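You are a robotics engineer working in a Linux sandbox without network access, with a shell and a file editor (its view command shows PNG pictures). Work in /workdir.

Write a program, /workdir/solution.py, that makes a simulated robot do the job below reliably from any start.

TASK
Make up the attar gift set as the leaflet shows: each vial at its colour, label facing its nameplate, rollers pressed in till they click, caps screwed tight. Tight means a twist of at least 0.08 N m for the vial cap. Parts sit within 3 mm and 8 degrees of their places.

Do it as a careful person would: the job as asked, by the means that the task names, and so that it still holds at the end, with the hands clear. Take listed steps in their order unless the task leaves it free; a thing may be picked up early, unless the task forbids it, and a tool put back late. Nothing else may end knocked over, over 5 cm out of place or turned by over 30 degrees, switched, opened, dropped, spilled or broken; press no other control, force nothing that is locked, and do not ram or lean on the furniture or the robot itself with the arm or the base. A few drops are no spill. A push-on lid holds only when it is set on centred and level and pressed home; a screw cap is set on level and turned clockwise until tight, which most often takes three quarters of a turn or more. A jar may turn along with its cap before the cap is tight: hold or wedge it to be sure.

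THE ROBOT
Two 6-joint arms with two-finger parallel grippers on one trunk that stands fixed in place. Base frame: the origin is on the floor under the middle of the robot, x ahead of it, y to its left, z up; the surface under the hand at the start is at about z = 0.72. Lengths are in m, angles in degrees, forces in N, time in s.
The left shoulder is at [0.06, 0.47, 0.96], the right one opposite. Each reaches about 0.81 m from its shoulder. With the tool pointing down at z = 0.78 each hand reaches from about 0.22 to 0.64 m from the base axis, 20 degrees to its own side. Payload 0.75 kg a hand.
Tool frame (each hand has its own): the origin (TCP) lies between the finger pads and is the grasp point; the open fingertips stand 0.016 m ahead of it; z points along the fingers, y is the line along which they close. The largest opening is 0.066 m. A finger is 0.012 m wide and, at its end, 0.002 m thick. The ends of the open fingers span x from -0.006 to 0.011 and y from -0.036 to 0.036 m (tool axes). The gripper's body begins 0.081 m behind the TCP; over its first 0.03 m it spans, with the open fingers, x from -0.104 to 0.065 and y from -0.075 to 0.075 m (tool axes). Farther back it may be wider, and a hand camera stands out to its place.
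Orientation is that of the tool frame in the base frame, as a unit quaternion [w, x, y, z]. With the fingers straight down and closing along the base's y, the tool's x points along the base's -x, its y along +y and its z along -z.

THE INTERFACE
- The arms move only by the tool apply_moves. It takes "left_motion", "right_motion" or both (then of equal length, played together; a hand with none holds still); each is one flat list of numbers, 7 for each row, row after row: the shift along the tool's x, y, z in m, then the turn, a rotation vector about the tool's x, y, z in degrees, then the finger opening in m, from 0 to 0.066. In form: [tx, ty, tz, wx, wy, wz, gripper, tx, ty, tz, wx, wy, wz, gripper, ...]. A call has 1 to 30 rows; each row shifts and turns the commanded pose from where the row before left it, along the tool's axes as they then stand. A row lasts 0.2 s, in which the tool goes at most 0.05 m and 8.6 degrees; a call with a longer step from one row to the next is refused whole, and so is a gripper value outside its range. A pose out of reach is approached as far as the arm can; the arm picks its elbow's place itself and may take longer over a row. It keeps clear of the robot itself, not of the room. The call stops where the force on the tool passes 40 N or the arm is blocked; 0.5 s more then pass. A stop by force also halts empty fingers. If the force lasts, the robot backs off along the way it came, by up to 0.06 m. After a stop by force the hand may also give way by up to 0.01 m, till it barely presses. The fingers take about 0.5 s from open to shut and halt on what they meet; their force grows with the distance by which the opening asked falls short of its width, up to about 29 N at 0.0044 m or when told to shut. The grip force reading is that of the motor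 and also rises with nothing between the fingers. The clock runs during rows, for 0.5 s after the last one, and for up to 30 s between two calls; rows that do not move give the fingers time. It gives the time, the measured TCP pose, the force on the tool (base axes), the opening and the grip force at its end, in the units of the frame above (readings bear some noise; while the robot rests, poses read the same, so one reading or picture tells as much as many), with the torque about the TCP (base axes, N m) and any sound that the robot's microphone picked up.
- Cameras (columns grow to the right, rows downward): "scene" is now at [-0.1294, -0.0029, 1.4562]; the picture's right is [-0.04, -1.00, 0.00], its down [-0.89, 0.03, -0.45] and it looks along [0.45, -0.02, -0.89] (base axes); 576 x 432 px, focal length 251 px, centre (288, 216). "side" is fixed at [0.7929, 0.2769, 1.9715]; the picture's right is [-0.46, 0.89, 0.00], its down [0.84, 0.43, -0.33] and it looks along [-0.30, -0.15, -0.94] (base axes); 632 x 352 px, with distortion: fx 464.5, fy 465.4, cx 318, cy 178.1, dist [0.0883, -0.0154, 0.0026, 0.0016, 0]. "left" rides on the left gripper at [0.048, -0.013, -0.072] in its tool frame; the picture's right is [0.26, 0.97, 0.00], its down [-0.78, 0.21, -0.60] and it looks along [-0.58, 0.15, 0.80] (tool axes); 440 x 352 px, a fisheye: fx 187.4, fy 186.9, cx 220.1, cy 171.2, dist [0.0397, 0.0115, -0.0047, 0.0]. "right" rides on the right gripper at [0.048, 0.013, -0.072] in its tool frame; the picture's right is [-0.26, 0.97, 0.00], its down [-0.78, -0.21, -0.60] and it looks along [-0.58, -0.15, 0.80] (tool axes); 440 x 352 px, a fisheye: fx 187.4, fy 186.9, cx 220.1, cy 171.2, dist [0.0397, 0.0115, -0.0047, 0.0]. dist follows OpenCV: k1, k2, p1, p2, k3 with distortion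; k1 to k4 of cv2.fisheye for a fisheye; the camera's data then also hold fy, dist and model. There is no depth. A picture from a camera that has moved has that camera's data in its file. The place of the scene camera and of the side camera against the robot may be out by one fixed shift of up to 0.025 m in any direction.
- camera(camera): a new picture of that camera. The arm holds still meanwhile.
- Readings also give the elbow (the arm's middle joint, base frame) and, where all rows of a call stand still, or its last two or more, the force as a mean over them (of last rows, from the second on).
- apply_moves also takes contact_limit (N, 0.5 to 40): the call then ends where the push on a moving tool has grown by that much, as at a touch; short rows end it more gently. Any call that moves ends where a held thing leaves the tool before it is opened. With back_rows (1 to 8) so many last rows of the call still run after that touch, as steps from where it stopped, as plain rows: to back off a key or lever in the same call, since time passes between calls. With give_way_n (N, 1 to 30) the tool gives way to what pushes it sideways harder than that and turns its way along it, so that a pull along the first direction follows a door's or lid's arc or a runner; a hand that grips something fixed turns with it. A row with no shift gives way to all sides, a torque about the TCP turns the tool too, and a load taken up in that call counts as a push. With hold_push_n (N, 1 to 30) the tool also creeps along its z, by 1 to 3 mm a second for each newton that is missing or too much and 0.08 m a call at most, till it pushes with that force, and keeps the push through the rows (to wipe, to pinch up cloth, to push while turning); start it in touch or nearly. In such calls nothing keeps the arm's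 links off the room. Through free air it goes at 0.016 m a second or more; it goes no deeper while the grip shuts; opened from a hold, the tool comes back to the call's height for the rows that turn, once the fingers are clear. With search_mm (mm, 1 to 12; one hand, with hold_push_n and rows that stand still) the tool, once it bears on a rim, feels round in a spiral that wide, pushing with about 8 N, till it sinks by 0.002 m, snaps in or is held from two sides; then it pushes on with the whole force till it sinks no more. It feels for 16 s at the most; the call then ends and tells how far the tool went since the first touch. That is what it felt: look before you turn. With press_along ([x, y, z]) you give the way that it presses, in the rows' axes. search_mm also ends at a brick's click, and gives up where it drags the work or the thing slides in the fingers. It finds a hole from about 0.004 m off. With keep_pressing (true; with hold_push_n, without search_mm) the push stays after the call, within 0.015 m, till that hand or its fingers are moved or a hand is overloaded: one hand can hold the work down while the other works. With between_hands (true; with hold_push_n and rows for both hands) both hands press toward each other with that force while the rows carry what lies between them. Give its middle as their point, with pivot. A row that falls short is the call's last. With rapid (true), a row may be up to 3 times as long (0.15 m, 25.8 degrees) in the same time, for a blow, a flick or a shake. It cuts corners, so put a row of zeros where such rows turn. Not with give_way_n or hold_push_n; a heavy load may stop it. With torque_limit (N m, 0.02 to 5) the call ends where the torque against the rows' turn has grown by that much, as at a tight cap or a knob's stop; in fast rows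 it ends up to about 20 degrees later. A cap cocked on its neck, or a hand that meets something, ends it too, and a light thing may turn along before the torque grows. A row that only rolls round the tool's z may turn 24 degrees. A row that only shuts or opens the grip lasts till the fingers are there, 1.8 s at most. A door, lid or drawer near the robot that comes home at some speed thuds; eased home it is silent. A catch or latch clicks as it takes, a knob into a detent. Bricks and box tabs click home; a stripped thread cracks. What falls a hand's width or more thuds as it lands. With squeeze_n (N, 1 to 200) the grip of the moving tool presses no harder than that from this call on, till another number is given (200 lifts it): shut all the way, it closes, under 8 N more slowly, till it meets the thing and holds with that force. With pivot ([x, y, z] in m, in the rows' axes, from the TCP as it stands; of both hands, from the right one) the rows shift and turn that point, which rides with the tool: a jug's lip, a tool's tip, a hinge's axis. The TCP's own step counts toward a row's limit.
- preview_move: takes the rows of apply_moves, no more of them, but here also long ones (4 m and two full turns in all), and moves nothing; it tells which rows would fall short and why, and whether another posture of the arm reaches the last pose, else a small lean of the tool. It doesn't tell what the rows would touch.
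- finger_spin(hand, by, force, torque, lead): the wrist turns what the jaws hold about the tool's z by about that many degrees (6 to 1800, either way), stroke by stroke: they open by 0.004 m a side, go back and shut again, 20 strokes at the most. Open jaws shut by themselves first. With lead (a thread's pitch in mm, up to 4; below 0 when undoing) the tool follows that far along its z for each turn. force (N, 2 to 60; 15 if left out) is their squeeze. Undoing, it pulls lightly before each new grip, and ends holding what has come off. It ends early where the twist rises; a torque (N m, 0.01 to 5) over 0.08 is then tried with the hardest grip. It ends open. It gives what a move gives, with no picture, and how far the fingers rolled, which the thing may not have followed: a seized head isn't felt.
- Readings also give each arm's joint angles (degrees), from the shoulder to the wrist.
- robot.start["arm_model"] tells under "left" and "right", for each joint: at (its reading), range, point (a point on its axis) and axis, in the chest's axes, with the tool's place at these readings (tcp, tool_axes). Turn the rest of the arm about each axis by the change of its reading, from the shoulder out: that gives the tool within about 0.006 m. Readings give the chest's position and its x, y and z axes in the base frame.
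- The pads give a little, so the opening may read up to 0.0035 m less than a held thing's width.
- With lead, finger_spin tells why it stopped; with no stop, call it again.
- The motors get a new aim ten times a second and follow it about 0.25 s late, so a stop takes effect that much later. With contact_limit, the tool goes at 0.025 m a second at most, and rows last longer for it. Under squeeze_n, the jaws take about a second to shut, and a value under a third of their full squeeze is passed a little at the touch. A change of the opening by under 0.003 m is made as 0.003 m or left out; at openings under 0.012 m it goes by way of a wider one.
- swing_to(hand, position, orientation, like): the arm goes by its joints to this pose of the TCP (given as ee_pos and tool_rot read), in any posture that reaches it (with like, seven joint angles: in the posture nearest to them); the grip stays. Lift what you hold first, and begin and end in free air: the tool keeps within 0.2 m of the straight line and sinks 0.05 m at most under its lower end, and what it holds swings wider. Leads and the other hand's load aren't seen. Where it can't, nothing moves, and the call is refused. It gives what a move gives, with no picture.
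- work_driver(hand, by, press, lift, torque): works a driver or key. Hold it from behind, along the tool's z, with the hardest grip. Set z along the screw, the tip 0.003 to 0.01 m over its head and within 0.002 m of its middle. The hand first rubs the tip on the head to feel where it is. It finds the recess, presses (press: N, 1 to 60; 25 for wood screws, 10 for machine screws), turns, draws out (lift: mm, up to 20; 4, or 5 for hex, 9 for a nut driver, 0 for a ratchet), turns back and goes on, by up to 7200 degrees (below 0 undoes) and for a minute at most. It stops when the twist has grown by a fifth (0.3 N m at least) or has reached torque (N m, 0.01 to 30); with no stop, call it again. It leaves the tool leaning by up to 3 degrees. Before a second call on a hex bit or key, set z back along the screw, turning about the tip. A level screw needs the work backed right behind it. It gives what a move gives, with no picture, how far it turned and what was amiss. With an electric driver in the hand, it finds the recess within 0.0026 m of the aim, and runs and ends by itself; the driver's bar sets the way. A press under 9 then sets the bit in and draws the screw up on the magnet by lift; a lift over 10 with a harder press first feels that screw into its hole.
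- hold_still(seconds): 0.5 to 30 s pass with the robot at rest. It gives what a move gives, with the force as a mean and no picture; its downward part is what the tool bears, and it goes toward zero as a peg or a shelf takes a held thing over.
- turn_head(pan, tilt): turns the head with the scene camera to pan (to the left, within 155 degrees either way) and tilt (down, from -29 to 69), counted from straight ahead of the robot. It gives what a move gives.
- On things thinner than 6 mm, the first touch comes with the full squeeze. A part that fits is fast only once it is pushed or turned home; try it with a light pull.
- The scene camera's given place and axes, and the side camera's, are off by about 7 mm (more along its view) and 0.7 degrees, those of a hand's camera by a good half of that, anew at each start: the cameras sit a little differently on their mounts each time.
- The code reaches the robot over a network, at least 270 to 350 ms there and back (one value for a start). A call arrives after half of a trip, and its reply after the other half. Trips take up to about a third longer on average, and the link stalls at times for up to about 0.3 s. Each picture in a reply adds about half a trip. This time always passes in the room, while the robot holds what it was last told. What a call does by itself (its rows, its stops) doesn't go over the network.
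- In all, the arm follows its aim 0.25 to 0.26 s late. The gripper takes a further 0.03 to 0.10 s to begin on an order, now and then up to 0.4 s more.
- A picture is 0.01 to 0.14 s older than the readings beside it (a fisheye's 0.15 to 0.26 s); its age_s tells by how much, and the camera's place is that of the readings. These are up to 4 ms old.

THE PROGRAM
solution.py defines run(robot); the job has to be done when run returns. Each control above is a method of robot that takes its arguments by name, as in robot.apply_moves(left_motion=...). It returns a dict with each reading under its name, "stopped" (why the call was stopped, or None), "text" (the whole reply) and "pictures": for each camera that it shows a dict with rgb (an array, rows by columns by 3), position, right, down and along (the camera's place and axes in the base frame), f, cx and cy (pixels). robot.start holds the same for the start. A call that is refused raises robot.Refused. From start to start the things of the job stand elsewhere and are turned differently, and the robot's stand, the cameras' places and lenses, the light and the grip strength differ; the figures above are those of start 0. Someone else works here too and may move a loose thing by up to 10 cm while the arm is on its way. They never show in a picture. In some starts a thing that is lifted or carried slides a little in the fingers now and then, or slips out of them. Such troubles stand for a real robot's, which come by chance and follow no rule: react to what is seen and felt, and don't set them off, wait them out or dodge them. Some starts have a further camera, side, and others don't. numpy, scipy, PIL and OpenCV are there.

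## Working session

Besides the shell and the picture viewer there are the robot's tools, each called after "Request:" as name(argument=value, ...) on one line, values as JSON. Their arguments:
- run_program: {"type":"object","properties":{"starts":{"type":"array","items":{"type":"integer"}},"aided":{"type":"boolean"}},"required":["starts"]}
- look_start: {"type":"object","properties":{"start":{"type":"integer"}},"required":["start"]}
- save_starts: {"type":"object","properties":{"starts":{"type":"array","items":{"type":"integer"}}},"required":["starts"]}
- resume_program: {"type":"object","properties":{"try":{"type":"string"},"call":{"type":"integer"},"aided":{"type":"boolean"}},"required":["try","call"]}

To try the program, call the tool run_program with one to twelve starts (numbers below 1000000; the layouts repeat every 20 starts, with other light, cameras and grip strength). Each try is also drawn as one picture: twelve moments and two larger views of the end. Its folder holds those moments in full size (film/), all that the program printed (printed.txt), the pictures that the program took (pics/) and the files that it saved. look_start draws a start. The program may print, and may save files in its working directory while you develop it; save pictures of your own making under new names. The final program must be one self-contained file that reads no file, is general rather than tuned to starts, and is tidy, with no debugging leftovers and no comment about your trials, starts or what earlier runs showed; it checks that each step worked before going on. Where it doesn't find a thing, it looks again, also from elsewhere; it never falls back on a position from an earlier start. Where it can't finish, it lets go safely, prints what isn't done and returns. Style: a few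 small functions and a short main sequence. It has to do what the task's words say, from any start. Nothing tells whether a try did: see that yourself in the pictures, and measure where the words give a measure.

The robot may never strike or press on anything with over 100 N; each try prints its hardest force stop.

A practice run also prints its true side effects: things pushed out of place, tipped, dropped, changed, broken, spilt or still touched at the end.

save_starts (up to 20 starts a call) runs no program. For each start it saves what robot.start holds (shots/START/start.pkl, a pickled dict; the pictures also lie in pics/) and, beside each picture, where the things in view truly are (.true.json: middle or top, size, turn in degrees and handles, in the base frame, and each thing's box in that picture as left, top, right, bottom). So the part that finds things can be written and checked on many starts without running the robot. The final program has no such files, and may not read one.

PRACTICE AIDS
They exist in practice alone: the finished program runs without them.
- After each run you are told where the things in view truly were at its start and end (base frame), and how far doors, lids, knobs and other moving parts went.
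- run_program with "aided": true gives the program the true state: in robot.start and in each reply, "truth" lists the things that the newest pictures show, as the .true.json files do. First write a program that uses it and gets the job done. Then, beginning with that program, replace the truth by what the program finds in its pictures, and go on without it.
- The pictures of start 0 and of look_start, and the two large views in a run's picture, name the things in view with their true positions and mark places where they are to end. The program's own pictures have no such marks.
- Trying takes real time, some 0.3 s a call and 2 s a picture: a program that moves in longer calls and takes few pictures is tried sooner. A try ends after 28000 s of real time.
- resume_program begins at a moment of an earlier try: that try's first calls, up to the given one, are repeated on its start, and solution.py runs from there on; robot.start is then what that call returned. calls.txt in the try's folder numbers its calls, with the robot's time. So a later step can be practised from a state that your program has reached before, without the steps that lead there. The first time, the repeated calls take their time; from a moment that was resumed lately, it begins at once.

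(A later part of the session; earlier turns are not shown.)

```bash
cd /workdir && ls && cat build.sh && wc -l src/*.py && cat src/a_geometry.py src/b_camera.py
```

```text
ba.py
build.sh
cal
cam.py
dev.py
devarm.py
err.py
exp.py
fits.pkl
fitstand.py
geo.py
harness.py
kin.py
layouts.py
mont.py
pics
runs
sheet.py
shots
show_truth.py
solution.py
src
start0
t1.py
t10.py
t11.py
t12.py
t13.py
t14.py
t15.py
t16.py
t2.py
t3.py
t4.py
t5.py
t6.py
t7.py
t8.py
t9.py
tags.py
v
#!/bin/bash
cd /workdir
mkdir -p cal; for f in runs/*/cal_*.pkl; do [ -e "$f" ] && cp -n "$f" "cal/${f##*/cal_}"; done
python - "$@" <<'PY'
import glob,sys
parts=[open(f).read().strip('\n') for f in sorted(glob.glob('src/[a-y]_*.py'))]
parts+=[open(f).read().strip('\n') for f in sys.argv[1:]]
open('solution.py','w').write('\n\n\n'.join(parts)+'\n')
PY
python -c "import solution"
  126 src/a_geometry.py
  174 src/b_camera.py
  145 src/c_arm.py
  103 src/d_stand.py
   88 src/d_things.py
  159 src/e_moves.py
  170 src/f_bench.py
  965 total
"""Makes up the attar gift set: vials into the stand, rollers into the vials, caps screwed on."""
import itertools
from dataclasses import dataclass

import cv2
import numpy as np
from scipy.optimize import least_squares
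from scipy.spatial.transform import Rotation
from scipy.stats import theilslopes

# ---------------------------------------------------------------- geometry and kinematics
MM, DEG = 0.001, np.pi / 180
UP = np.array([0.0, 0.0, 1.0])
TABLE = 0.72
SHOULDER = {"left": np.array([0.06, 0.47, 0.96]), "right": np.array([0.06, -0.47, 0.96])}
UPPER_ARM, ARM_BEND, FOREARM, HAND = np.hypot(0.3, 0.06), np.arctan2(0.06, 0.3), 0.3, 0.1997
JOINT_MIN = np.array([-120, -95, 30, -165, 13, -169]) * DEG
JOINT_MAX = np.array([120, 65, 170, 165, 120, 169]) * DEG


def rot_y(a):
    return np.array([[np.cos(a), 0, np.sin(a)], [0, 1, 0], [-np.sin(a), 0, np.cos(a)]])


def rot_z(a):
    return np.array([[np.cos(a), -np.sin(a), 0], [np.sin(a), np.cos(a), 0], [0, 0, 1]])


def pose(position=(0, 0, 0), rotation=np.eye(3)):
    result = np.eye(4)
    result[:3, :3], result[:3, 3] = rotation, position
    return result


def level_pose(x, y, yaw, z=0.0):
    return pose((x, y, z), rot_z(yaw))


def inverse(T):
    return pose(-T[:3, :3].T @ T[:3, 3], T[:3, :3].T)


def apply(T, points):
    return np.asarray(points) @ T[:3, :3].T + T[:3, 3]


def shifted(T, shift):
    return pose(T[:3, 3] + shift, T[:3, :3])


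def from_vector(v):
    """Pose from a shift and a rotation vector."""
    return pose(v[:3], cv2.Rodrigues(np.array(v[3:6], float))[0])


def to_vector(T):
    return np.r_[T[:3, 3], Rotation.from_matrix(T[:3, :3]).as_rotvec()]


def unit(v):
    return v / np.maximum(np.linalg.norm(v, axis=-1, keepdims=True), 1e-12)


def wrap(angle, period=2 * np.pi):
    return (angle + period / 2) % period - period / 2


def heading(v):
    return np.arctan2(v[1], v[0])


def leaning(position, azimuth, lean, camera_above=False):
    """Tool pose that points down, leaning toward an azimuth, with the fingers closing level."""
    return pose(position, rot_z(azimuth) @ rot_y(np.pi - lean) @ rot_z(np.pi * camera_above))


def chain(hand, q):
    """The elbow, the wrist, the joint axes and the tool pose at joint angles q."""
    turret = rot_z(q[0])
    elbow = SHOULDER[hand] + UPPER_ARM * (turret @ rot_y(q[1] + ARM_BEND))[:, 2]
    forearm = turret @ rot_y(q[1] + q[2]) @ rot_z(q[3])
    wrist = elbow + FOREARM * forearm[:, 2]
    tool = forearm @ rot_y(q[4]) @ rot_z(q[5])
    axes = np.array([UP, turret[:, 1], turret[:, 1], forearm[:, 2], forearm[:, 1], tool[:, 2]])
    return elbow, wrist, axes, pose(wrist + HAND * tool[:, 2], tool)


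def forward(hand, q):
    return chain(hand, q)[3]


def jacobian(hand, q):
    elbow, wrist, axes, tool = chain(hand, q)
    origins = np.array([SHOULDER[hand], SHOULDER[hand], elbow, wrist, wrist, wrist])
    return np.hstack([np.cross(axes, tool[:3, 3] - origins), axes]).T


def solve_joints(hand, T):
    """Joint angles for a tool pose, or None where it is out of reach."""
    wrist = T[:3, 3] - HAND * T[:3, 2] - SHOULDER[hand]
    cosine = (wrist @ wrist - UPPER_ARM ** 2 - FOREARM ** 2) / (2 * UPPER_ARM * FOREARM)
    if abs(cosine) > 1:
        return None
    bend = np.arccos(cosine)
    lift = (np.arctan2(np.hypot(wrist[0], wrist[1]), wrist[2])
            - np.arctan2(FOREARM * np.sin(bend), UPPER_ARM + FOREARM * cosine))
    W = (rot_z(heading(wrist)) @ rot_y(lift + bend)).T @ T[:3, :3]
    return np.array([heading(wrist), lift - ARM_BEND, bend + ARM_BEND, np.arctan2(W[1, 2], W[0, 2]),
                     np.arccos(np.clip(W[2, 2], -1, 1)), np.arctan2(W[2, 1], -W[2, 0])])


def read_pose(reply, hand):
    rotation = Rotation.from_quat(np.roll(reply[hand + "_tool_rot"], -1))
    return pose(reply[hand + "_ee_pos"], rotation.as_matrix())


def read_joints(reply, hand):
    """The joint readings, with their rounding made up from the finer reading of the tool's pose."""
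    q = np.delete(reply[hand + "_joint angles"], 2) * DEG
    if hand == "left":
        q *= [-1, 1, 1, -1, 1, -1]
    read, model = read_pose(reply, hand), forward(hand, q)
    gap = np.r_[read[:3, 3] - model[:3, 3], to_vector(read @ inverse(model))[3:]]
    J, noise = jacobian(hand, q), np.diag(np.repeat([0.1 * MM, 0.1 * DEG], 3) ** 2)
    return q + J.T @ np.linalg.solve(J @ J.T + noise / (0.035 * DEG) ** 2, gap)


# ---------------------------------------------------------------- pictures and outline fitting
class Picture:
    """A hand camera's picture in linear light, scaled so that the table top reads (1, 1, 1)."""

    def __init__(self, shot, camera_pose):
        self.pose = camera_pose
        self.focal = np.array([shot["f"], shot["fy"]])
        self.centre = np.array([shot["cx"], shot["cy"]])
        self.lens = np.r_[shot["dist"][::-1], 1.0]
        light = (shot["rgb"].astype(np.float32) / 255) ** 2.2
        grid = np.mgrid[0.26:0.6:0.008, -0.36:0.44:0.008, TABLE:TABLE + 1:2].reshape(3, -1).T
        seen = self.sample(light, grid)
        seen = seen[(seen.min(1) > 0.06) & (seen.min(1) > 0.4 * seen.max(1))]
        self.light = light / (np.median(seen, 0) if len(seen) > 30 else np.float32(0.45))
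        smooth = cv2.GaussianBlur(self.light, (0, 0), 1)
        black = (smooth.max(2) < 0.3) & (smooth.max(2) < 1.7 * smooth.min(2) + 0.012)
        _, label, stats, _ = cv2.connectedComponentsWithStats(black.astype(np.uint8))
        robot = (stats[:, cv2.CC_STAT_AREA] > 2000)[label] & black
        self.free = 1 - cv2.dilate(robot.astype(np.uint8), np.ones((5, 5))).astype(np.float32)

    @property
    def eye(self):
        return self.pose[:3, 3]

    def pixels(self, points):
        local = apply(inverse(self.pose), points)
        radius = np.maximum(np.hypot(local[..., 0], local[..., 1]), 1e-9)
        angle = np.arctan2(radius, local[..., 2])
        scale = angle * np.polyval(self.lens, np.minimum(angle, 1.5) ** 2) / radius
        return local[..., :2] * scale[..., None] * self.focal + self.centre

    def rays(self, pixels):
        flat = (np.asarray(pixels, float) - self.centre) / self.focal
        angle = bent = np.maximum(np.linalg.norm(flat, axis=-1, keepdims=True), 1e-9)
        for _ in range(6):
            angle = bent / np.polyval(self.lens, angle ** 2)
        return np.concatenate([flat * np.sin(angle) / bent, np.cos(angle)], -1) @ self.pose[:3, :3].T

    def on_level(self, pixels, height):
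        rays = self.rays(pixels)
        return self.eye + rays * ((height - self.eye[2]) / np.minimum(rays[..., 2:], -1e-3))

    def sample(self, image, points):
        return lookup(image, self.pixels(points))


def lookup(image, pixels, how=cv2.INTER_LINEAR):
    """Values of an image at any array of pixel positions; zero outside it."""
    flat = pixels.reshape(-1, 2).astype(np.float32)
    padded = np.pad(flat, ((0, -len(flat) % 512 + 512), (0, 0))).reshape(-1, 512, 2)
    values = cv2.remap(image, padded, None, how).reshape((-1,) + image.shape[2:])
    return values[:len(flat)].reshape(pixels.shape[:-1] + image.shape[2:])


def box(x, y, z):
    """Corners of a box whose ranges are given in mm."""
    return np.array([[a, b, c] for a in x for b in y for c in z]) * MM


def lattice(x, y, z, spacing):
    """Points that fill a box whose ranges are given in mm."""
    spans = [np.linspace(a, b, int(np.ceil(abs(b - a) / spacing)) + 1) for a, b in (x, y, z)]
    return np.stack(np.meshgrid(*spans), -1).reshape(-1, 3) * MM


def lathe(*rings):
    """Points on circles about z, each given as (radius, z) in mm."""
    a = np.linspace(0, 2 * np.pi, 36, endpoint=False)
    return np.vstack([np.c_[r * np.cos(a), r * np.sin(a), np.full(36, z)] for r, z in rings]) * MM


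def silhouette(corners, eye):
    """Those corners of a convex body that make its outline from the eye, clockwise as seen."""
    along = unit(corners.mean(0) - eye)
    right = unit(np.cross(along, np.eye(3)[np.argmin(abs(along))]))
    rays = corners - eye
    flat = np.c_[rays @ right, rays @ np.cross(along, right)] / np.maximum(rays @ along, 1e-3)[:, None]
    return corners[cv2.convexHull((flat * 1000).astype(np.float32), returnPoints=False)[:, 0]]


def covered(points, corners, eye, margin=0.0):
    """Which points lie within a convex body's outline, widened by an angle."""
    ring = silhouette(corners, eye) - eye
    inward = unit(np.cross(ring, np.roll(ring, -1, 0)))
    return (unit(points - eye) @ inward.T).min(-1) > -margin


def outline(corners, eye, spacing=0.011):
    """Points and directions along a convex body's outline, about two pixels apart."""
    ring = silhouette(corners, eye)
    step = np.roll(ring, -1, 0) - ring
    length = np.linalg.norm(unit(ring + step - eye) - unit(ring - eye), axis=1)
    ends = np.cumsum(length)
    at = np.linspace(0, ends[-1], max(int(ends[-1] / spacing), 8), endpoint=False) + 0.1 * spacing
    side = np.minimum(np.searchsorted(ends, at), len(ring) - 1)
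    share = 1 - (ends[side] - at) / np.maximum(length[side], 1e-9)
    return ring[side] + share[:, None] * step[side], unit(step[side])


def model_edges(pieces, eye, blockers=()):
    """Visible outline points of a model: (corners, colour step going out, solid) for each piece."""
    rows = []
    for corners, step, solid in pieces:
        points, along = outline(corners, eye)
        keep = np.ones(len(points), bool)
        for other in [p[0] for p in pieces if solid and p[2] and p[0] is not corners] + list(blockers):
            keep &= ~covered(points, other, eye, 0.004)
        rows.append(np.c_[points, along, np.tile(step, (len(points), 1))][keep])
    return np.split(np.vstack(rows), 3, axis=1)


def find_edges(picture, at, tangent, step, reach):
    """For each pixel of an outline: the nearest fitting edge, its normal, whether found, whether in view."""
    normal = np.c_[tangent[:, 1], -tangent[:, 0]]
    offsets = np.arange(-reach - 1, reach + 1.01, 0.25)
    line = at[:, None] + offsets[:, None] * normal[:, None]
    profile = sum(lookup(picture.light, line + k * tangent[:, None], cv2.INTER_CUBIC) for k in (-1, 0, 1)) / 3
    change, offsets = profile[:, 6:] - profile[:, :-6], offsets[3:-3]
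    signed = (change * unit(step)[:, None]).sum(2)
    slope = np.where(step.any(1)[:, None], signed, np.linalg.norm(change, axis=2))
    contrast = slope / (profile[:, 3:-3].mean(2) + 0.15)
    free = lookup(picture.free, line)[:, 3:-3] > 0.99
    best = np.argmax(np.minimum(contrast, 0.5 + 0.3 * contrast) * free * np.exp(-0.5 * (offsets / reach) ** 2), 1)
    row = np.arange(len(at))
    for _ in range(4):
        best = np.clip(best, 1, len(offsets) - 2)
        best = best + np.argmax([slope[row, best + k] for k in (-1, 0, 1)], 0) - 1
    best = np.clip(best, 1, len(offsets) - 2)
    before, peak, after = (slope[row, best + k] for k in (-1, 0, 1))
    offset = offsets[best] + 0.125 * (before - after) / np.minimum(before - 2 * peak + after, -1e-9)
    in_view = free[:, len(offsets) // 2]
    found = in_view & free[row, best] & (peak >= np.maximum(before, after)) & (contrast[row, best] > 0.07)
    return at + offset[:, None] * normal, normal, found, in_view


@dataclass
class Fit:
    pose: np.ndarray
    score: float
    count: int
    information: np.ndarray


def fit_outline(pictures, pieces, start, sigma, reaches=(6, 4, 3, 2, 2), blockers=()):
    """Moves a model until its outline lies on the pictures' edges.

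    sigma is how far the start may be off, in mm and degrees along the model's axes.
    Of several pictures, each may slide by about a pixel.
    """
    slide = [0.5 if len(pictures) > 1 else 0.001] * (2 * len(pictures))
    prior = np.diag(1 / np.r_[np.array(sigma) * np.repeat([MM, DEG], 3), slide] ** 2)
    T, slides = start, np.zeros((len(pictures), 2))
    for reach in reaches:
        slopes, misses, visible = [], [], 0
        for k, picture in enumerate(pictures):
            local = inverse(T)
            points, along, step = model_edges(pieces, apply(local, picture.eye), [apply(local, b) for b in blockers])
            moved = [picture.pixels(apply(T @ from_vector(v), points)) + slides[k] for v in np.eye(7, 6) * 1e-5]
            tangent = unit(picture.pixels(apply(T, points + 1e-4 * along)) + slides[k] - moved[6])
            edge, normal, found, in_view = find_edges(picture, moved[6], tangent, step, reach)
            gaps = np.array([((edge - m) * normal).sum(1)[found] for m in moved]).T
            slopes.append(np.c_[(gaps[:, 6:] - gaps[:, :6]) / 1e-5, np.kron(np.eye(len(pictures))[k], normal[found])])
            misses.append(gaps[:, 6])
            visible += in_view.sum()
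        slopes, misses, change = np.vstack(slopes), np.concatenate(misses), np.zeros(len(prior))
        drift = np.r_[to_vector(inverse(start) @ T), slides.ravel()]
        for scale in reach * np.array([1, 0.5, 0.3, 0.2, 0.2]):
            weight = 1 / (1 + ((misses - slopes @ change) / scale) ** 2) / (0.3 * reach) ** 2
            information = slopes.T @ (weight[:, None] * slopes)
            change = np.linalg.solve(information + prior, slopes.T @ (weight * misses) - prior @ drift)
        T, slides, misses = T @ from_vector(change), slides + change[6:].reshape(-1, 2), misses - slopes @ change
    count = int((abs(misses) < 0.7).sum())
    return Fit(T, count / max(visible, 1), count, information[:6, :6])
```

```bash
cd /workdir && cat src/c_arm.py src/d_stand.py
```

```text
# ---------------------------------------------------------------- one arm
STICTION = np.array([0.15, 0.85, 0.3, 0.15, 0.2, 0.15]) * DEG
TRUST, WIDENING = np.array([0.6, 0.9, 0.6, 0.5, 0.4, 0.5]), np.array([0.2, 0.35, 0.3, 0.1, 0.1, 0.1])
LEAST_TURN = np.array([0.04, 0.08, 0.1, 0.08, 0.06, 0.2]) * DEG
STIFFNESS = np.array([70, 260, 225, 30, 90, 10])
OPEN = 0.066


class Trouble(Exception):
    """A step did not work."""


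class Arm:
    """An arm with soft, sticking joints whose readings are off by constant angles."""

    def __init__(self, robot, hand):
        self.robot, self.hand, self.reply = robot, hand, robot.start
        self.offset, self.mount, self.mount_error = np.zeros(6), None, np.zeros(6)
        self.command, self.sag, self.stiction = self.readings, np.zeros(6), STICTION.copy()
        self.opening, self.load = OPEN, np.zeros((0, 3))

    @property
    def readings(self):
        return read_joints(self.reply, self.hand)

    @property
    def joints(self):
        return self.readings + self.offset

    @property
    def tool(self):
        return forward(self.hand, self.joints)

    @property
    def gap(self):
        return self.reply[self.hand + "_opening"]

    def look(self):
        shot = self.robot.camera(camera=self.hand)["pictures"][self.hand]
        if self.mount is None:
            axes = Rotation.from_matrix(np.column_stack([shot["right"], shot["down"], shot["along"]]))
            self.mount = inverse(forward(self.hand, self.readings)) @ pose(shot["position"], axes.as_matrix())
        return Picture(shot, self.tool @ self.mount @ from_vector(self.mount_error))

    def rows(self, start, end, stride):
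        count = 1
        while True:
            poses = [forward(self.hand, q) for q in np.linspace(start, end, count + 1)]
            steps = np.array([to_vector(inverse(a) @ b) for a, b in zip(poses, poses[1:])])
            size = max(np.linalg.norm(steps[:, :3], axis=1).max() / stride,
                       np.linalg.norm(steps[:, 3:], axis=1).max() / (8 * DEG), abs(end - start).max() / count / 0.2)
            if size <= 1:
                return [[*step[:3], *(step[3:] / DEG), self.opening] for step in steps]
            count = int(np.ceil(count * size))

    def send(self, rows, **options):
        for first in range(0, len(rows), 30):
            motion = [float(value) for row in rows[first:first + 30] for value in row]
            self.reply = self.robot.apply_moves(**{self.hand + "_motion": motion}, **options)
            if self.reply["stopped"]:
                self.command = self.readings
                return False
        return True

    def play(self, commands, stride=0.035, **options):
        """Plays joint commands as rows."""
        commands = [self.command] + list(commands)
        self.command = commands[-1]
        return self.send([row for a, b in zip(commands, commands[1:]) for row in self.rows(a, b, stride)], **options)

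    def follow(self, path, stride=0.035, touching=False):
        """Leads the true joints along a path, with each command ahead by the joint's sag and stiction."""
        start = last = self.joints
        commands, way = [], np.zeros(6)
        for q in path:
            before, way = way, np.sign(q - last) * (abs(q - last) > 0.5 * LEAST_TURN)
            lead = self.sag + way * self.stiction - self.offset
            if (way != before)[1:3].any() and abs(q - last).max() > 1.5 * DEG:
                commands.append(last + lead)
            commands.append(q + lead)
            last = q
        done = self.play(commands, stride)
        if done and not touching:
            self.learn(way, self.joints - start)
        return done

    def learn(self, way, moved):
        """Updates each joint's sag and stiction from how far it trails its command."""
        trail = self.command - self.readings - self.sag
        surplus = trail - np.where(way != 0, way * self.stiction, np.clip(trail, -self.stiction, self.stiction))
        if abs(moved).max() > 5 * DEG:
            self.sag += 0.8 * surplus
            return
        stuck = (way != 0) & (abs(moved) < 0.06 * DEG)
        surplus = (surplus + stuck * way * 0.1 * self.stiction) * TRUST
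        self.sag += surplus * (1 - WIDENING)
        self.stiction = np.clip(self.stiction + way * surplus * WIDENING, 0.7 * STICTION, 1.5 * STICTION)

    def line(self, target, stride=0.012, touching=False):
        """Moves the tool straight to a pose."""
        start = self.tool
        shift, turn = target[:3, 3] - start[:3, 3], to_vector(inverse(start) @ target) * [0, 0, 0, 1, 1, 1]
        count = int(max(np.linalg.norm(shift) / 0.02, np.linalg.norm(turn) / (6 * DEG))) + 1
        path = [self.solve(shifted(start @ from_vector(turn * k / count), shift * k / count))
                for k in range(1, count + 1)]
        return self.follow(path, stride, touching)

    def solve(self, target):
        q = solve_joints(self.hand, target)
        if q is None:
            raise Trouble("a pose is out of reach")
        return q

    def miss(self, target, point=(0, 0, 0)):
        """How far a point of the tool, and its orientation, are from where the target pose has them."""
        tool = self.tool
        return np.r_[apply(target, point) - apply(tool, point), to_vector(target @ inverse(tool))[3:]]

    def settle(self, target, point=(0, 0, 0), level=0.6 * MM, height=1.2 * MM, angle=1 * DEG, tries=12):
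        """Nudges the joints until a point of the tool is in place; the wrist stands in for stuck joints."""
        weight = 1 / np.array([level, level, height, angle, angle, angle])
        for _ in range(tries):
            miss = self.miss(target, point) * weight
            if max(np.hypot(*miss[:2]), abs(miss[2]), np.linalg.norm(miss[3:])) < 1:
                return True
            J = jacobian(self.hand, self.joints)
            J[:3] += np.cross(J[3:].T, self.tool[:3, :3] @ point).T
            J, best = J * weight[:, None], (np.inf, None)
            for free in itertools.product((0, 1), repeat=6):
                step = np.linalg.lstsq(J * free, miss, rcond=None)[0]
                cost = np.sum((J @ step - miss) ** 2) + np.dot([0.15, 0.5, 0.6, 0.1, 0.1, 0.05], free)
                if any(free) and cost < best[0] and (abs(step) >= LEAST_TURN * free).all():
                    best = cost, step
            if best[1] is None or not self.follow([self.joints + best[1]]):
                break
        return False

    def push(self, force):
        """Adds a downward force by leading each joint as far as its share of the load deflects it."""
        lead = jacobian(self.hand, self.joints)[2] * -force / STIFFNESS
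        return self.play([self.command + lead] * 2, 0.005)

    def grip(self, opening, squeeze=200):
        self.opening = opening
        self.send([[0] * 6 + [opening]], squeeze_n=squeeze)
# ---------------------------------------------------------------- the stand, and calibration on it
STAND_TOP = TABLE + 0.024
POCKET_X = {"rose": -56, "jasmine": 0, "khus": 56}
WOOD = np.array([0.6, 0.24, 0.11])
PLATE = {"rose": np.array([1.3, 0.03, 0.03]), "jasmine": np.array([1.7, 1.3, 0.1]), "khus": np.array([0.2, 0.7, 0.25])}
ANY = np.zeros(3)
STAND = ([(box((-88, 88), (-35.8, 35.8), (0,)), ANY, False)]
         + [(box((x - 12.7, x + 12.7), (-12.7, 12.7), (0,)), ANY, False) for x in POCKET_X.values()]
         + [(box((x - 16.15, x + 16.15), (-32, -17.8), (0.6,)), WOOD - PLATE[name], False)
            for name, x in POCKET_X.items()])


def top_view(picture, image, centre, half, height, cell):
    """An image laid out on a level, with x down the rows and y along the columns."""
    span = np.arange(-half, half, cell)
    x, y = np.meshgrid(centre[0] + span, centre[1] + span, indexing="ij")
    return picture.sample(image, np.dstack([x, y, np.full_like(x, height)]))


def stand_likeness(light):
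    """How much pixels look like the stand at all, and like its red, yellow and green plate."""
    red, green, blue = np.moveaxis(light + 0.02, -1, 0)
    rose = (red > 0.6) & (green < 0.13 * red)
    jasmine = (green > 0.8) & (red > green) & (blue < 0.3 * green)
    khus = green > 1.2 * red
    wood = (red > 1.6 * green) & (red > 2.2 * blue) & (red < 1.4)
    return np.dstack([wood | rose | jasmine | khus, rose, jasmine, khus]).astype(np.float32)


def match_stand(picture, centre, half, yaws):
    """The stand's rough pose, from a template laid over the picture's top view."""
    cell = 0.003
    likeness = stand_likeness(picture.light)
    likeness[..., 0] = (2 * likeness[..., 0] - 1) * picture.free
    view = top_view(picture, likeness, centre, half + 0.105, STAND_TOP, cell)
    grid, best = np.mgrid[-35:36, -35:36].transpose(1, 2, 0) * cell / MM, (-np.inf, None)
    for yaw in yaws:
        x, y = np.moveaxis(grid @ rot_z(yaw)[:2, :2], -1, 0)
        body = 1.5 * ((abs(x) < 88) & (abs(y) < 37)) - 0.5 * ((abs(x) < 104) & (abs(y) < 56))
        plates = [2.0 * ((abs(x - at) < 20) & (abs(y + 25) < 12)) for at in POCKET_X.values()]
        template = np.dstack([body] + plates).astype(np.float32)
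        _, score, _, (column, row) = cv2.minMaxLoc(cv2.matchTemplate(view, template, cv2.TM_CCORR))
        if score > best[0]:
            position = np.r_[centre[:2] + np.array([row, column]) * cell - half, STAND_TOP]
            best = score, pose(position, rot_z(yaw))
    return best[1]


def search_stand(picture, centre, half, yaws):
    """The best outline fit of the stand near a place, where the camera's pose is only roughly known."""
    rough = match_stand(picture, centre, half, yaws)
    fits = [fit_outline([picture], STAND, rough @ from_vector([0, 0, z, 0, 0, 0]), (10, 10, 15, 4, 4, 5),
                        (6, 5, 4, 3, 2, 2)) for z in (-0.012, 0, 0.012)]
    return max(fits, key=lambda fit: fit.count)


@dataclass
class View:
    arm: Arm
    readings: np.ndarray
    picture: Picture
    stand: np.ndarray = None
    weight: np.ndarray = None
    error: float = np.inf

    def take(self, fit):
        """Keeps a good fit as the stand's pose against the camera."""
        good = fit.score > 0.6 and fit.count > 80
        self.stand = inverse(self.picture.pose) @ fit.pose if good else None
        floor = np.diag(np.repeat([0.35 * MM, 0.12 * DEG], 3) ** 2)
        self.weight = np.linalg.cholesky(np.linalg.inv(9 * np.linalg.pinv(fit.information) + floor)).T
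        return good

    def camera(self):
        arm = self.arm
        return forward(arm.hand, self.readings + arm.offset) @ arm.mount @ from_vector(arm.mount_error)

    def misfit(self, stand):
        return self.weight @ to_vector(inverse(self.camera() @ self.stand) @ stand)


def adjust(arms, views, stand):
    """Sets the joint offsets and camera mounts so that all views agree; returns the stand's pose."""
    spread = np.r_[[2 * DEG] * 6, [4 * MM] * 3, [0.5 * DEG] * 3, 3 * MM, 3 * MM, 1 * DEG]
    spread = np.r_[np.tile(spread, len(arms)), 0.1, 0.1, 0.5]

    def unpack(x):
        middle, seen = stand @ level_pose(*(x * spread)[-3:]), {}
        for arm, values in zip(arms, (x * spread)[:-3].reshape(-1, 15)):
            arm.offset, arm.mount_error, seen[arm] = values[:6], values[6:12], middle @ level_pose(*values[12:])
        return middle, seen

    def misfits(x):
        seen = unpack(x)[1]
        gaps = np.array([view.misfit(seen[view.arm]) for view in views if view.stand is not None])
        return np.r_[(gaps / (1 + (gaps ** 2).sum(1, keepdims=True) / 9) ** 0.25).ravel(), x]

    start = np.r_[np.concatenate([np.r_[arm.offset, arm.mount_error, 0, 0, 0] for arm in arms]), 0, 0, 0] / spread
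    middle, seen = unpack(least_squares(misfits, start, max_nfev=25).x)
    for view in views:
        view.picture.pose = view.camera()
        view.error = np.inf if view.stand is None else np.linalg.norm(view.misfit(seen[view.arm]))
    return middle
```

```bash
cd /workdir && cat src/d_things.py src/e_moves.py
```

```text
# ---------------------------------------------------------------- the loose parts
@dataclass(eq=False)
class Kind:
    """A part's model, with the origin at its bottom and z toward its top.

    rests are the ways it can lie on a level; twins are the poses in which its outline is the same.
    A mark, which is seen from the side that mark_side points to, tells the twins apart.
    """
    name: str
    pieces: list
    radius: float
    length: float
    rests: dict
    twins: list
    mark_side: np.ndarray = None
    colour: tuple = None


def lying(radius, middle, tilt=0.0):
    return pose((0, 0, radius), rot_y((90 - tilt) * DEG)) @ pose((0, 0, -middle))


def vial_kind(name, colour):
    core = np.vstack([box((-9.5, 9.5), (-8.7, 8.7), (6.5, 43.5)), box((-8.7, 8.7), (-9.5, 9.5), (6.5, 43.5))])
    pieces = [(core, 1 - np.array(colour), True), (lathe((7.3, 50), (7.3, 60)), DARKER, True)]
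    return Kind(name, pieces, 0.012, 0.060, {"upright": pose(), "lying": lying(0.012, 0.025)},
                [level_pose(0, 0, k * np.pi / 2) for k in range(4)], np.array([0, -1, 0]), colour)


DARKER = -np.ones(3)
VIALS = [vial_kind("rose", (1, 0.1, 0.11)), vial_kind("jasmine", (1, 0.8, 0.1)), vial_kind("khus", (0.2, 1, 0.4))]
ROLLER = Kind("roller", [(lathe((4.1, 0), (4.9, 8)), DARKER, True), (lathe((6.9, 8), (6.9, 16)), DARKER, True),
                         (lathe((4, 17), (3, 19), (1, 20.4)), ANY, True)], 0.007, 0.0205,
              {"lying": lying(0.007, 0.010), "tipped": lying(0.00725, 0.010, 19), "upright": pose()}, [pose()])
CAP = Kind("cap", [(lathe((11.2, 0), (11.2, 28), (10.6, 29.4), (9.2, 30)), np.array([-0.3, 0, 1]), True)], 0.0112, 0.030,
           {"lying": lying(0.0112, 0.015), "upright": pose()}, [pose(), pose((0, 0, 0.030), rot_y(np.pi))], -UP)


@dataclass(eq=False)
class Part:
    kind: Kind
    pose: np.ndarray
    score: float = 1.0

    @property
    def middle(self):
        return apply(self.pose, (0, 0, self.kind.length / 2))


def fit_resting(pictures, kind, rest, start, yaw_sigma=20):
    """Fits a part that rests on a level; start is a level pose under it."""
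    pieces = [(apply(rest, corners), step, solid) for corners, step, solid in kind.pieces]
    fit = fit_outline(pictures, pieces, start, (4, 4, 0.6, 0.1, 0.1, yaw_sigma), (5, 3, 2, 2, 2))
    return Part(kind, fit.pose @ rest, fit.score)


def fit_anyhow(pictures, kind, spot, level=TABLE):
    """Fits of a part in all the ways it may rest near a spot, the best first."""
    parts = []
    for name, rest in kind.rests.items():
        span = (90 if kind in VIALS else 1) if name == "upright" else (180 if kind is CAP else 360)
        parts += [fit_resting(pictures, kind, rest, level_pose(*spot[:2], yaw * DEG, level)) for yaw in range(0, span, 30)]
    return sorted(parts, key=lambda part: -part.score)


def alike(a, b):
    """Whether two fits of a part mean the same pose, but for its twins."""
    axes = slice(0, 3) if a.kind in VIALS else slice(2, 3)
    return any(((a.pose @ twin)[:3, axes] * b.pose[:3, axes]).sum(0).min() > 0.88 for twin in a.kind.twins)


def mark_seen(picture, kind, T):
    """From 1, where a picture shows the label or the cap's mouth where the pose T has it, to -1; 0 out of view."""
    if kind is ROLLER:
        return 0.0
    if kind is CAP:
        patches = apply(T, [lathe((2, 0), (4.5, 0))])
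    else:
        patches = apply(T, [lattice((-6, 6), (-12, -12), z, 1.5) for z in ((31, 41), (15, 25))])
    sight = picture.eye - patches[0].mean(0)
    facing = unit(sight) @ T[:3, :3] @ kind.mark_side
    if facing < 0.36 or np.linalg.norm(sight) > 0.23 or picture.sample(picture.free, patches).min() < 0.99:
        return 0.0
    light = picture.sample(picture.light, patches)
    if kind is CAP:
        return np.clip((0.25 - np.median(light[..., 0])) / 0.15, -1, 1)
    paleness = np.log(light[..., np.argmin(kind.colour)].mean(1) / light[..., np.argmax(kind.colour)].mean(1))
    return np.clip((paleness[0] - paleness[1] - 0.1) / 0.25, -1, 1)
# ---------------------------------------------------------------- keeping clear of things
# Slices of one finger: z, the x range and the y range, in mm.
FINGER = np.vstack([lattice((x0, x1), (y0, y1), (z, z), 7) for z, x0, x1, y0, y1 in (
    (16, -3, 8, 0, 2), (12, -4, 9, 0, 3), (6, -5, 10, 0, 5.5), (0, -7, 12, 1, 8), (-8, -11, 14, 1, 12),
    (-18, -15, 16, 2, 16), (-30, -20, 19, 4, 22), (-42, -25, 24, 5, 25), (-54, -27, 38, 5, 27), (-68, -27, 42, 5, 28))])
PALM = np.vstack([lattice((-30, 40), (-75, 75), (-81, -111), 30), lattice((-104, 65), (-35, 35), (-81, -141), 35),
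                  lattice((-35, 35), (-35, 35), (-170, -230), 35), lattice((40, 65), (-30, 30), (-68, -68), 30)])


def finger_points(opening):
    finger = FINGER + [0, opening / 2, 0]
    return np.vstack([finger, finger * [1, -1, 1]])


def block(T, x, y, z, rounding=0):
    """An obstacle: a box whose ranges are given in mm in the frame T."""
    ranges = np.array([x, y, z]) * MM
    return inverse(T @ pose(ranges.mean(1))), (ranges[:, 1] - ranges[:, 0]) / 2 - rounding * MM, rounding * MM


def clearance(points, blocks):
    """The least distance from the points to the obstacles; below zero within one."""
    least = np.inf
    for into, half, rounding in blocks:
        beyond = abs(apply(into, points)) - half
        distance = np.linalg.norm(np.maximum(beyond, 0), axis=-1) + np.minimum(beyond.max(-1), 0) - rounding
        least = np.minimum(least, distance.min(-1))
    return least


def slab(height):
    return block(pose((0, 0, TABLE)), (-999, 1999), (-1999, 1999), (-999, height))


def leaflet_block(x, yaw=0.0, y=(-999, 999)):
    return block(level_pose(x, 0, yaw, TABLE) @ pose(rotation=rot_y(25 * DEG)), (0, 300), y, (-99, 310))


PLATFORM = block(pose((0, 0, TABLE)), (-999, 190), (-999, 999), (-99, 115))
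UNEXPLORED = (slab(95), PLATFORM, leaflet_block(0.62))


def reachable(hand, T):
    """Joint angles for a pose that lies well within the joints' ranges, or None."""
    q = solve_joints(hand, T)
    return q if q is not None and (q > JOINT_MIN).all() and (q < JOINT_MAX).all() else None


def body_points(hand, q):
    elbow, wrist, _, tool = chain(hand, q)
    return np.vstack([apply(tool, PALM), np.linspace(wrist, elbow, 8) - 0.035 * UP])


def arm_points(arm, q):
    carried = np.vstack([finger_points(max(arm.opening, arm.gap)), arm.load])
    return np.vstack([body_points(arm.hand, q), apply(forward(arm.hand, q), carried)])


def travel(arm, target, blocks=UNEXPLORED):
    """Goes by the joints to a pose in free air, rising on the way as far as needed."""
    start, goal = arm.joints, arm.solve(target)

    def room(a, b):
        count = int(abs(b - a).max() / (5 * DEG)) + 3
        return clearance(np.vstack([arm_points(arm, q) for q in np.linspace(a, b, count)]), blocks)

    needed = min(room(start, start), room(goal, goal), 0.02) - 0.003
    for rise in np.array([0, 2.5, 5, 8, 12, 17, 23, 32]) * DEG:
        path = [start, start - [0, rise, 0, 0, 0, 0], goal - [0, rise, 0, 0, 0, 0], goal]
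        if room(path[1], path[2]) > needed:
            break
    if not arm.follow(path[1:] if rise else [goal]):
        raise Trouble("the arm was stopped on its way")


def viewpoint(arm, target, distance, rotation, aside=0.18):
    """The tool pose with that orientation whose camera sees the target clear of the fingers."""
    eye = np.array([0.048, -0.013 if arm.hand == "left" else 0.013, -0.072])
    return pose(target - rotation @ (eye + distance * unit(np.array([-aside, 0, 1]))), rotation)


def viewpoints(arm, target, distances):
    """All reachable poses for looking at a target from above, with their joint angles."""
    outward, found = heading(target - SHOULDER[arm.hand]), []
    for distance, aside, turn, lean, roll in itertools.product(
            distances, (0.15, 0.4), range(-160, 181, 20), range(0, 61, 15), range(6)):
        rotation = leaning(target, outward + turn * DEG, lean * DEG)[:3, :3] @ rot_z(roll * np.pi / 3)
        if (rotation @ unit(np.array([-aside, 0, 1])))[2] < -0.6 and (lean or 0 <= turn < 60):
            T = viewpoint(arm, target, distance, rotation, aside)
            found.append((T, reachable(arm.hand, T)))
    return [(T, q) for T, q in found if q is not None]


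def look_at(arm, target, distances, blocks, dislike):
    """A picture of a target from the clear viewpoint whose line of sight is disliked least."""
    def cost(option):
        T, q = option
        return dislike(unit(apply(T, arm.mount[:3, 3]) - target)) + 0.15 * np.linalg.norm((q - now) * [1, 1, 1, 1, 1, 0.4])

    now = arm.joints
    for T, q in sorted(viewpoints(arm, target, distances), key=cost):
        if clearance(arm_points(arm, q), blocks) > 0.015:
            travel(arm, T, blocks)
            return arm.look()
    raise Trouble("there is no place to look from")


def park(arm):
    place = leaning(SHOULDER[arm.hand] + [0.34, 0, 0.02], 0, 0)
    if np.linalg.norm(arm.tool[:3, 3] - place[:3, 3]) > 0.03:
        travel(arm, place)


# ---------------------------------------------------------------- calibration
def find_stand(arm):
    """Looks for the stand from above, from several places if need be."""
    for x, y, turn in ((0.46, 0, 0), (0.40, 0.08, 20), (0.50, 0, -15), (0.36, -0.05, 0)):
        middle = np.array([x, y, STAND_TOP])
        rotation = leaning(middle, heading(middle - SHOULDER[arm.hand]) + turn * DEG, 25 * DEG)[:3, :3]
        travel(arm, viewpoint(arm, middle, 0.27, rotation))
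        fit = search_stand(arm.look(), middle, 0.18, np.arange(0, 360, 4) * DEG)
        if fit.score > 0.6 and fit.count > 80:
            return level_pose(*fit.pose[:2, 3], heading(fit.pose[:, 0]), STAND_TOP)
    raise Trouble("the stand was not found")


def varied(options, count):
    """So many viewpoints whose postures differ most, in an order that is short to travel."""
    features = np.array([np.r_[2 * q[:5], np.cos(q[5]), np.sin(q[5])] for _, q in options])
    chosen = [int(np.argmin(np.linalg.norm(features - features.mean(0), axis=1)))]
    while len(chosen) < count:
        chosen.append(int(np.argmax(np.linalg.norm(features[:, None] - features[chosen], axis=2).min(1))))
    return [options[i][0] for i in sorted(chosen, key=lambda i: options[i][1][5])]


def calibrate(arms):
    """Learns where each hand truly is from many looks at the stand; returns the stand's pose."""
    for _ in range(3):
        views = []
        for arm in arms[::-1]:
            park(arm)
        for count, arm in enumerate(arms, 1):
            stand = find_stand(arm)
            options = [(T, q) for T, q in viewpoints(arm, stand[:3, 3], (0.19, 0.22))
                       if clearance(arm_points(arm, q), UNEXPLORED) > 0.025]
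            for T in varied(options, 9):
                travel(arm, T)
                views.append(View(arm, arm.readings, arm.look()))
                views[-1].take(search_stand(views[-1].picture, stand[:3, 3], 0.045,
                                            heading(stand[:, 0]) + np.arange(-10, 11, 2) * DEG))
                if any(view.stand is not None for view in views):
                    stand = adjust(arms[:count], views, stand)
            park(arm)
        for view in views:
            view.take(fit_outline([view.picture], STAND, stand, (3, 3, 3, 2, 2, 2), (4, 3, 2, 2)))
        stand = adjust(arms, views, stand)
        if all(sum(view.error < 4 for view in views if view.arm is arm) >= 7 for arm in arms):
            return stand, views
    raise Trouble("the hand cameras could not be calibrated")
```

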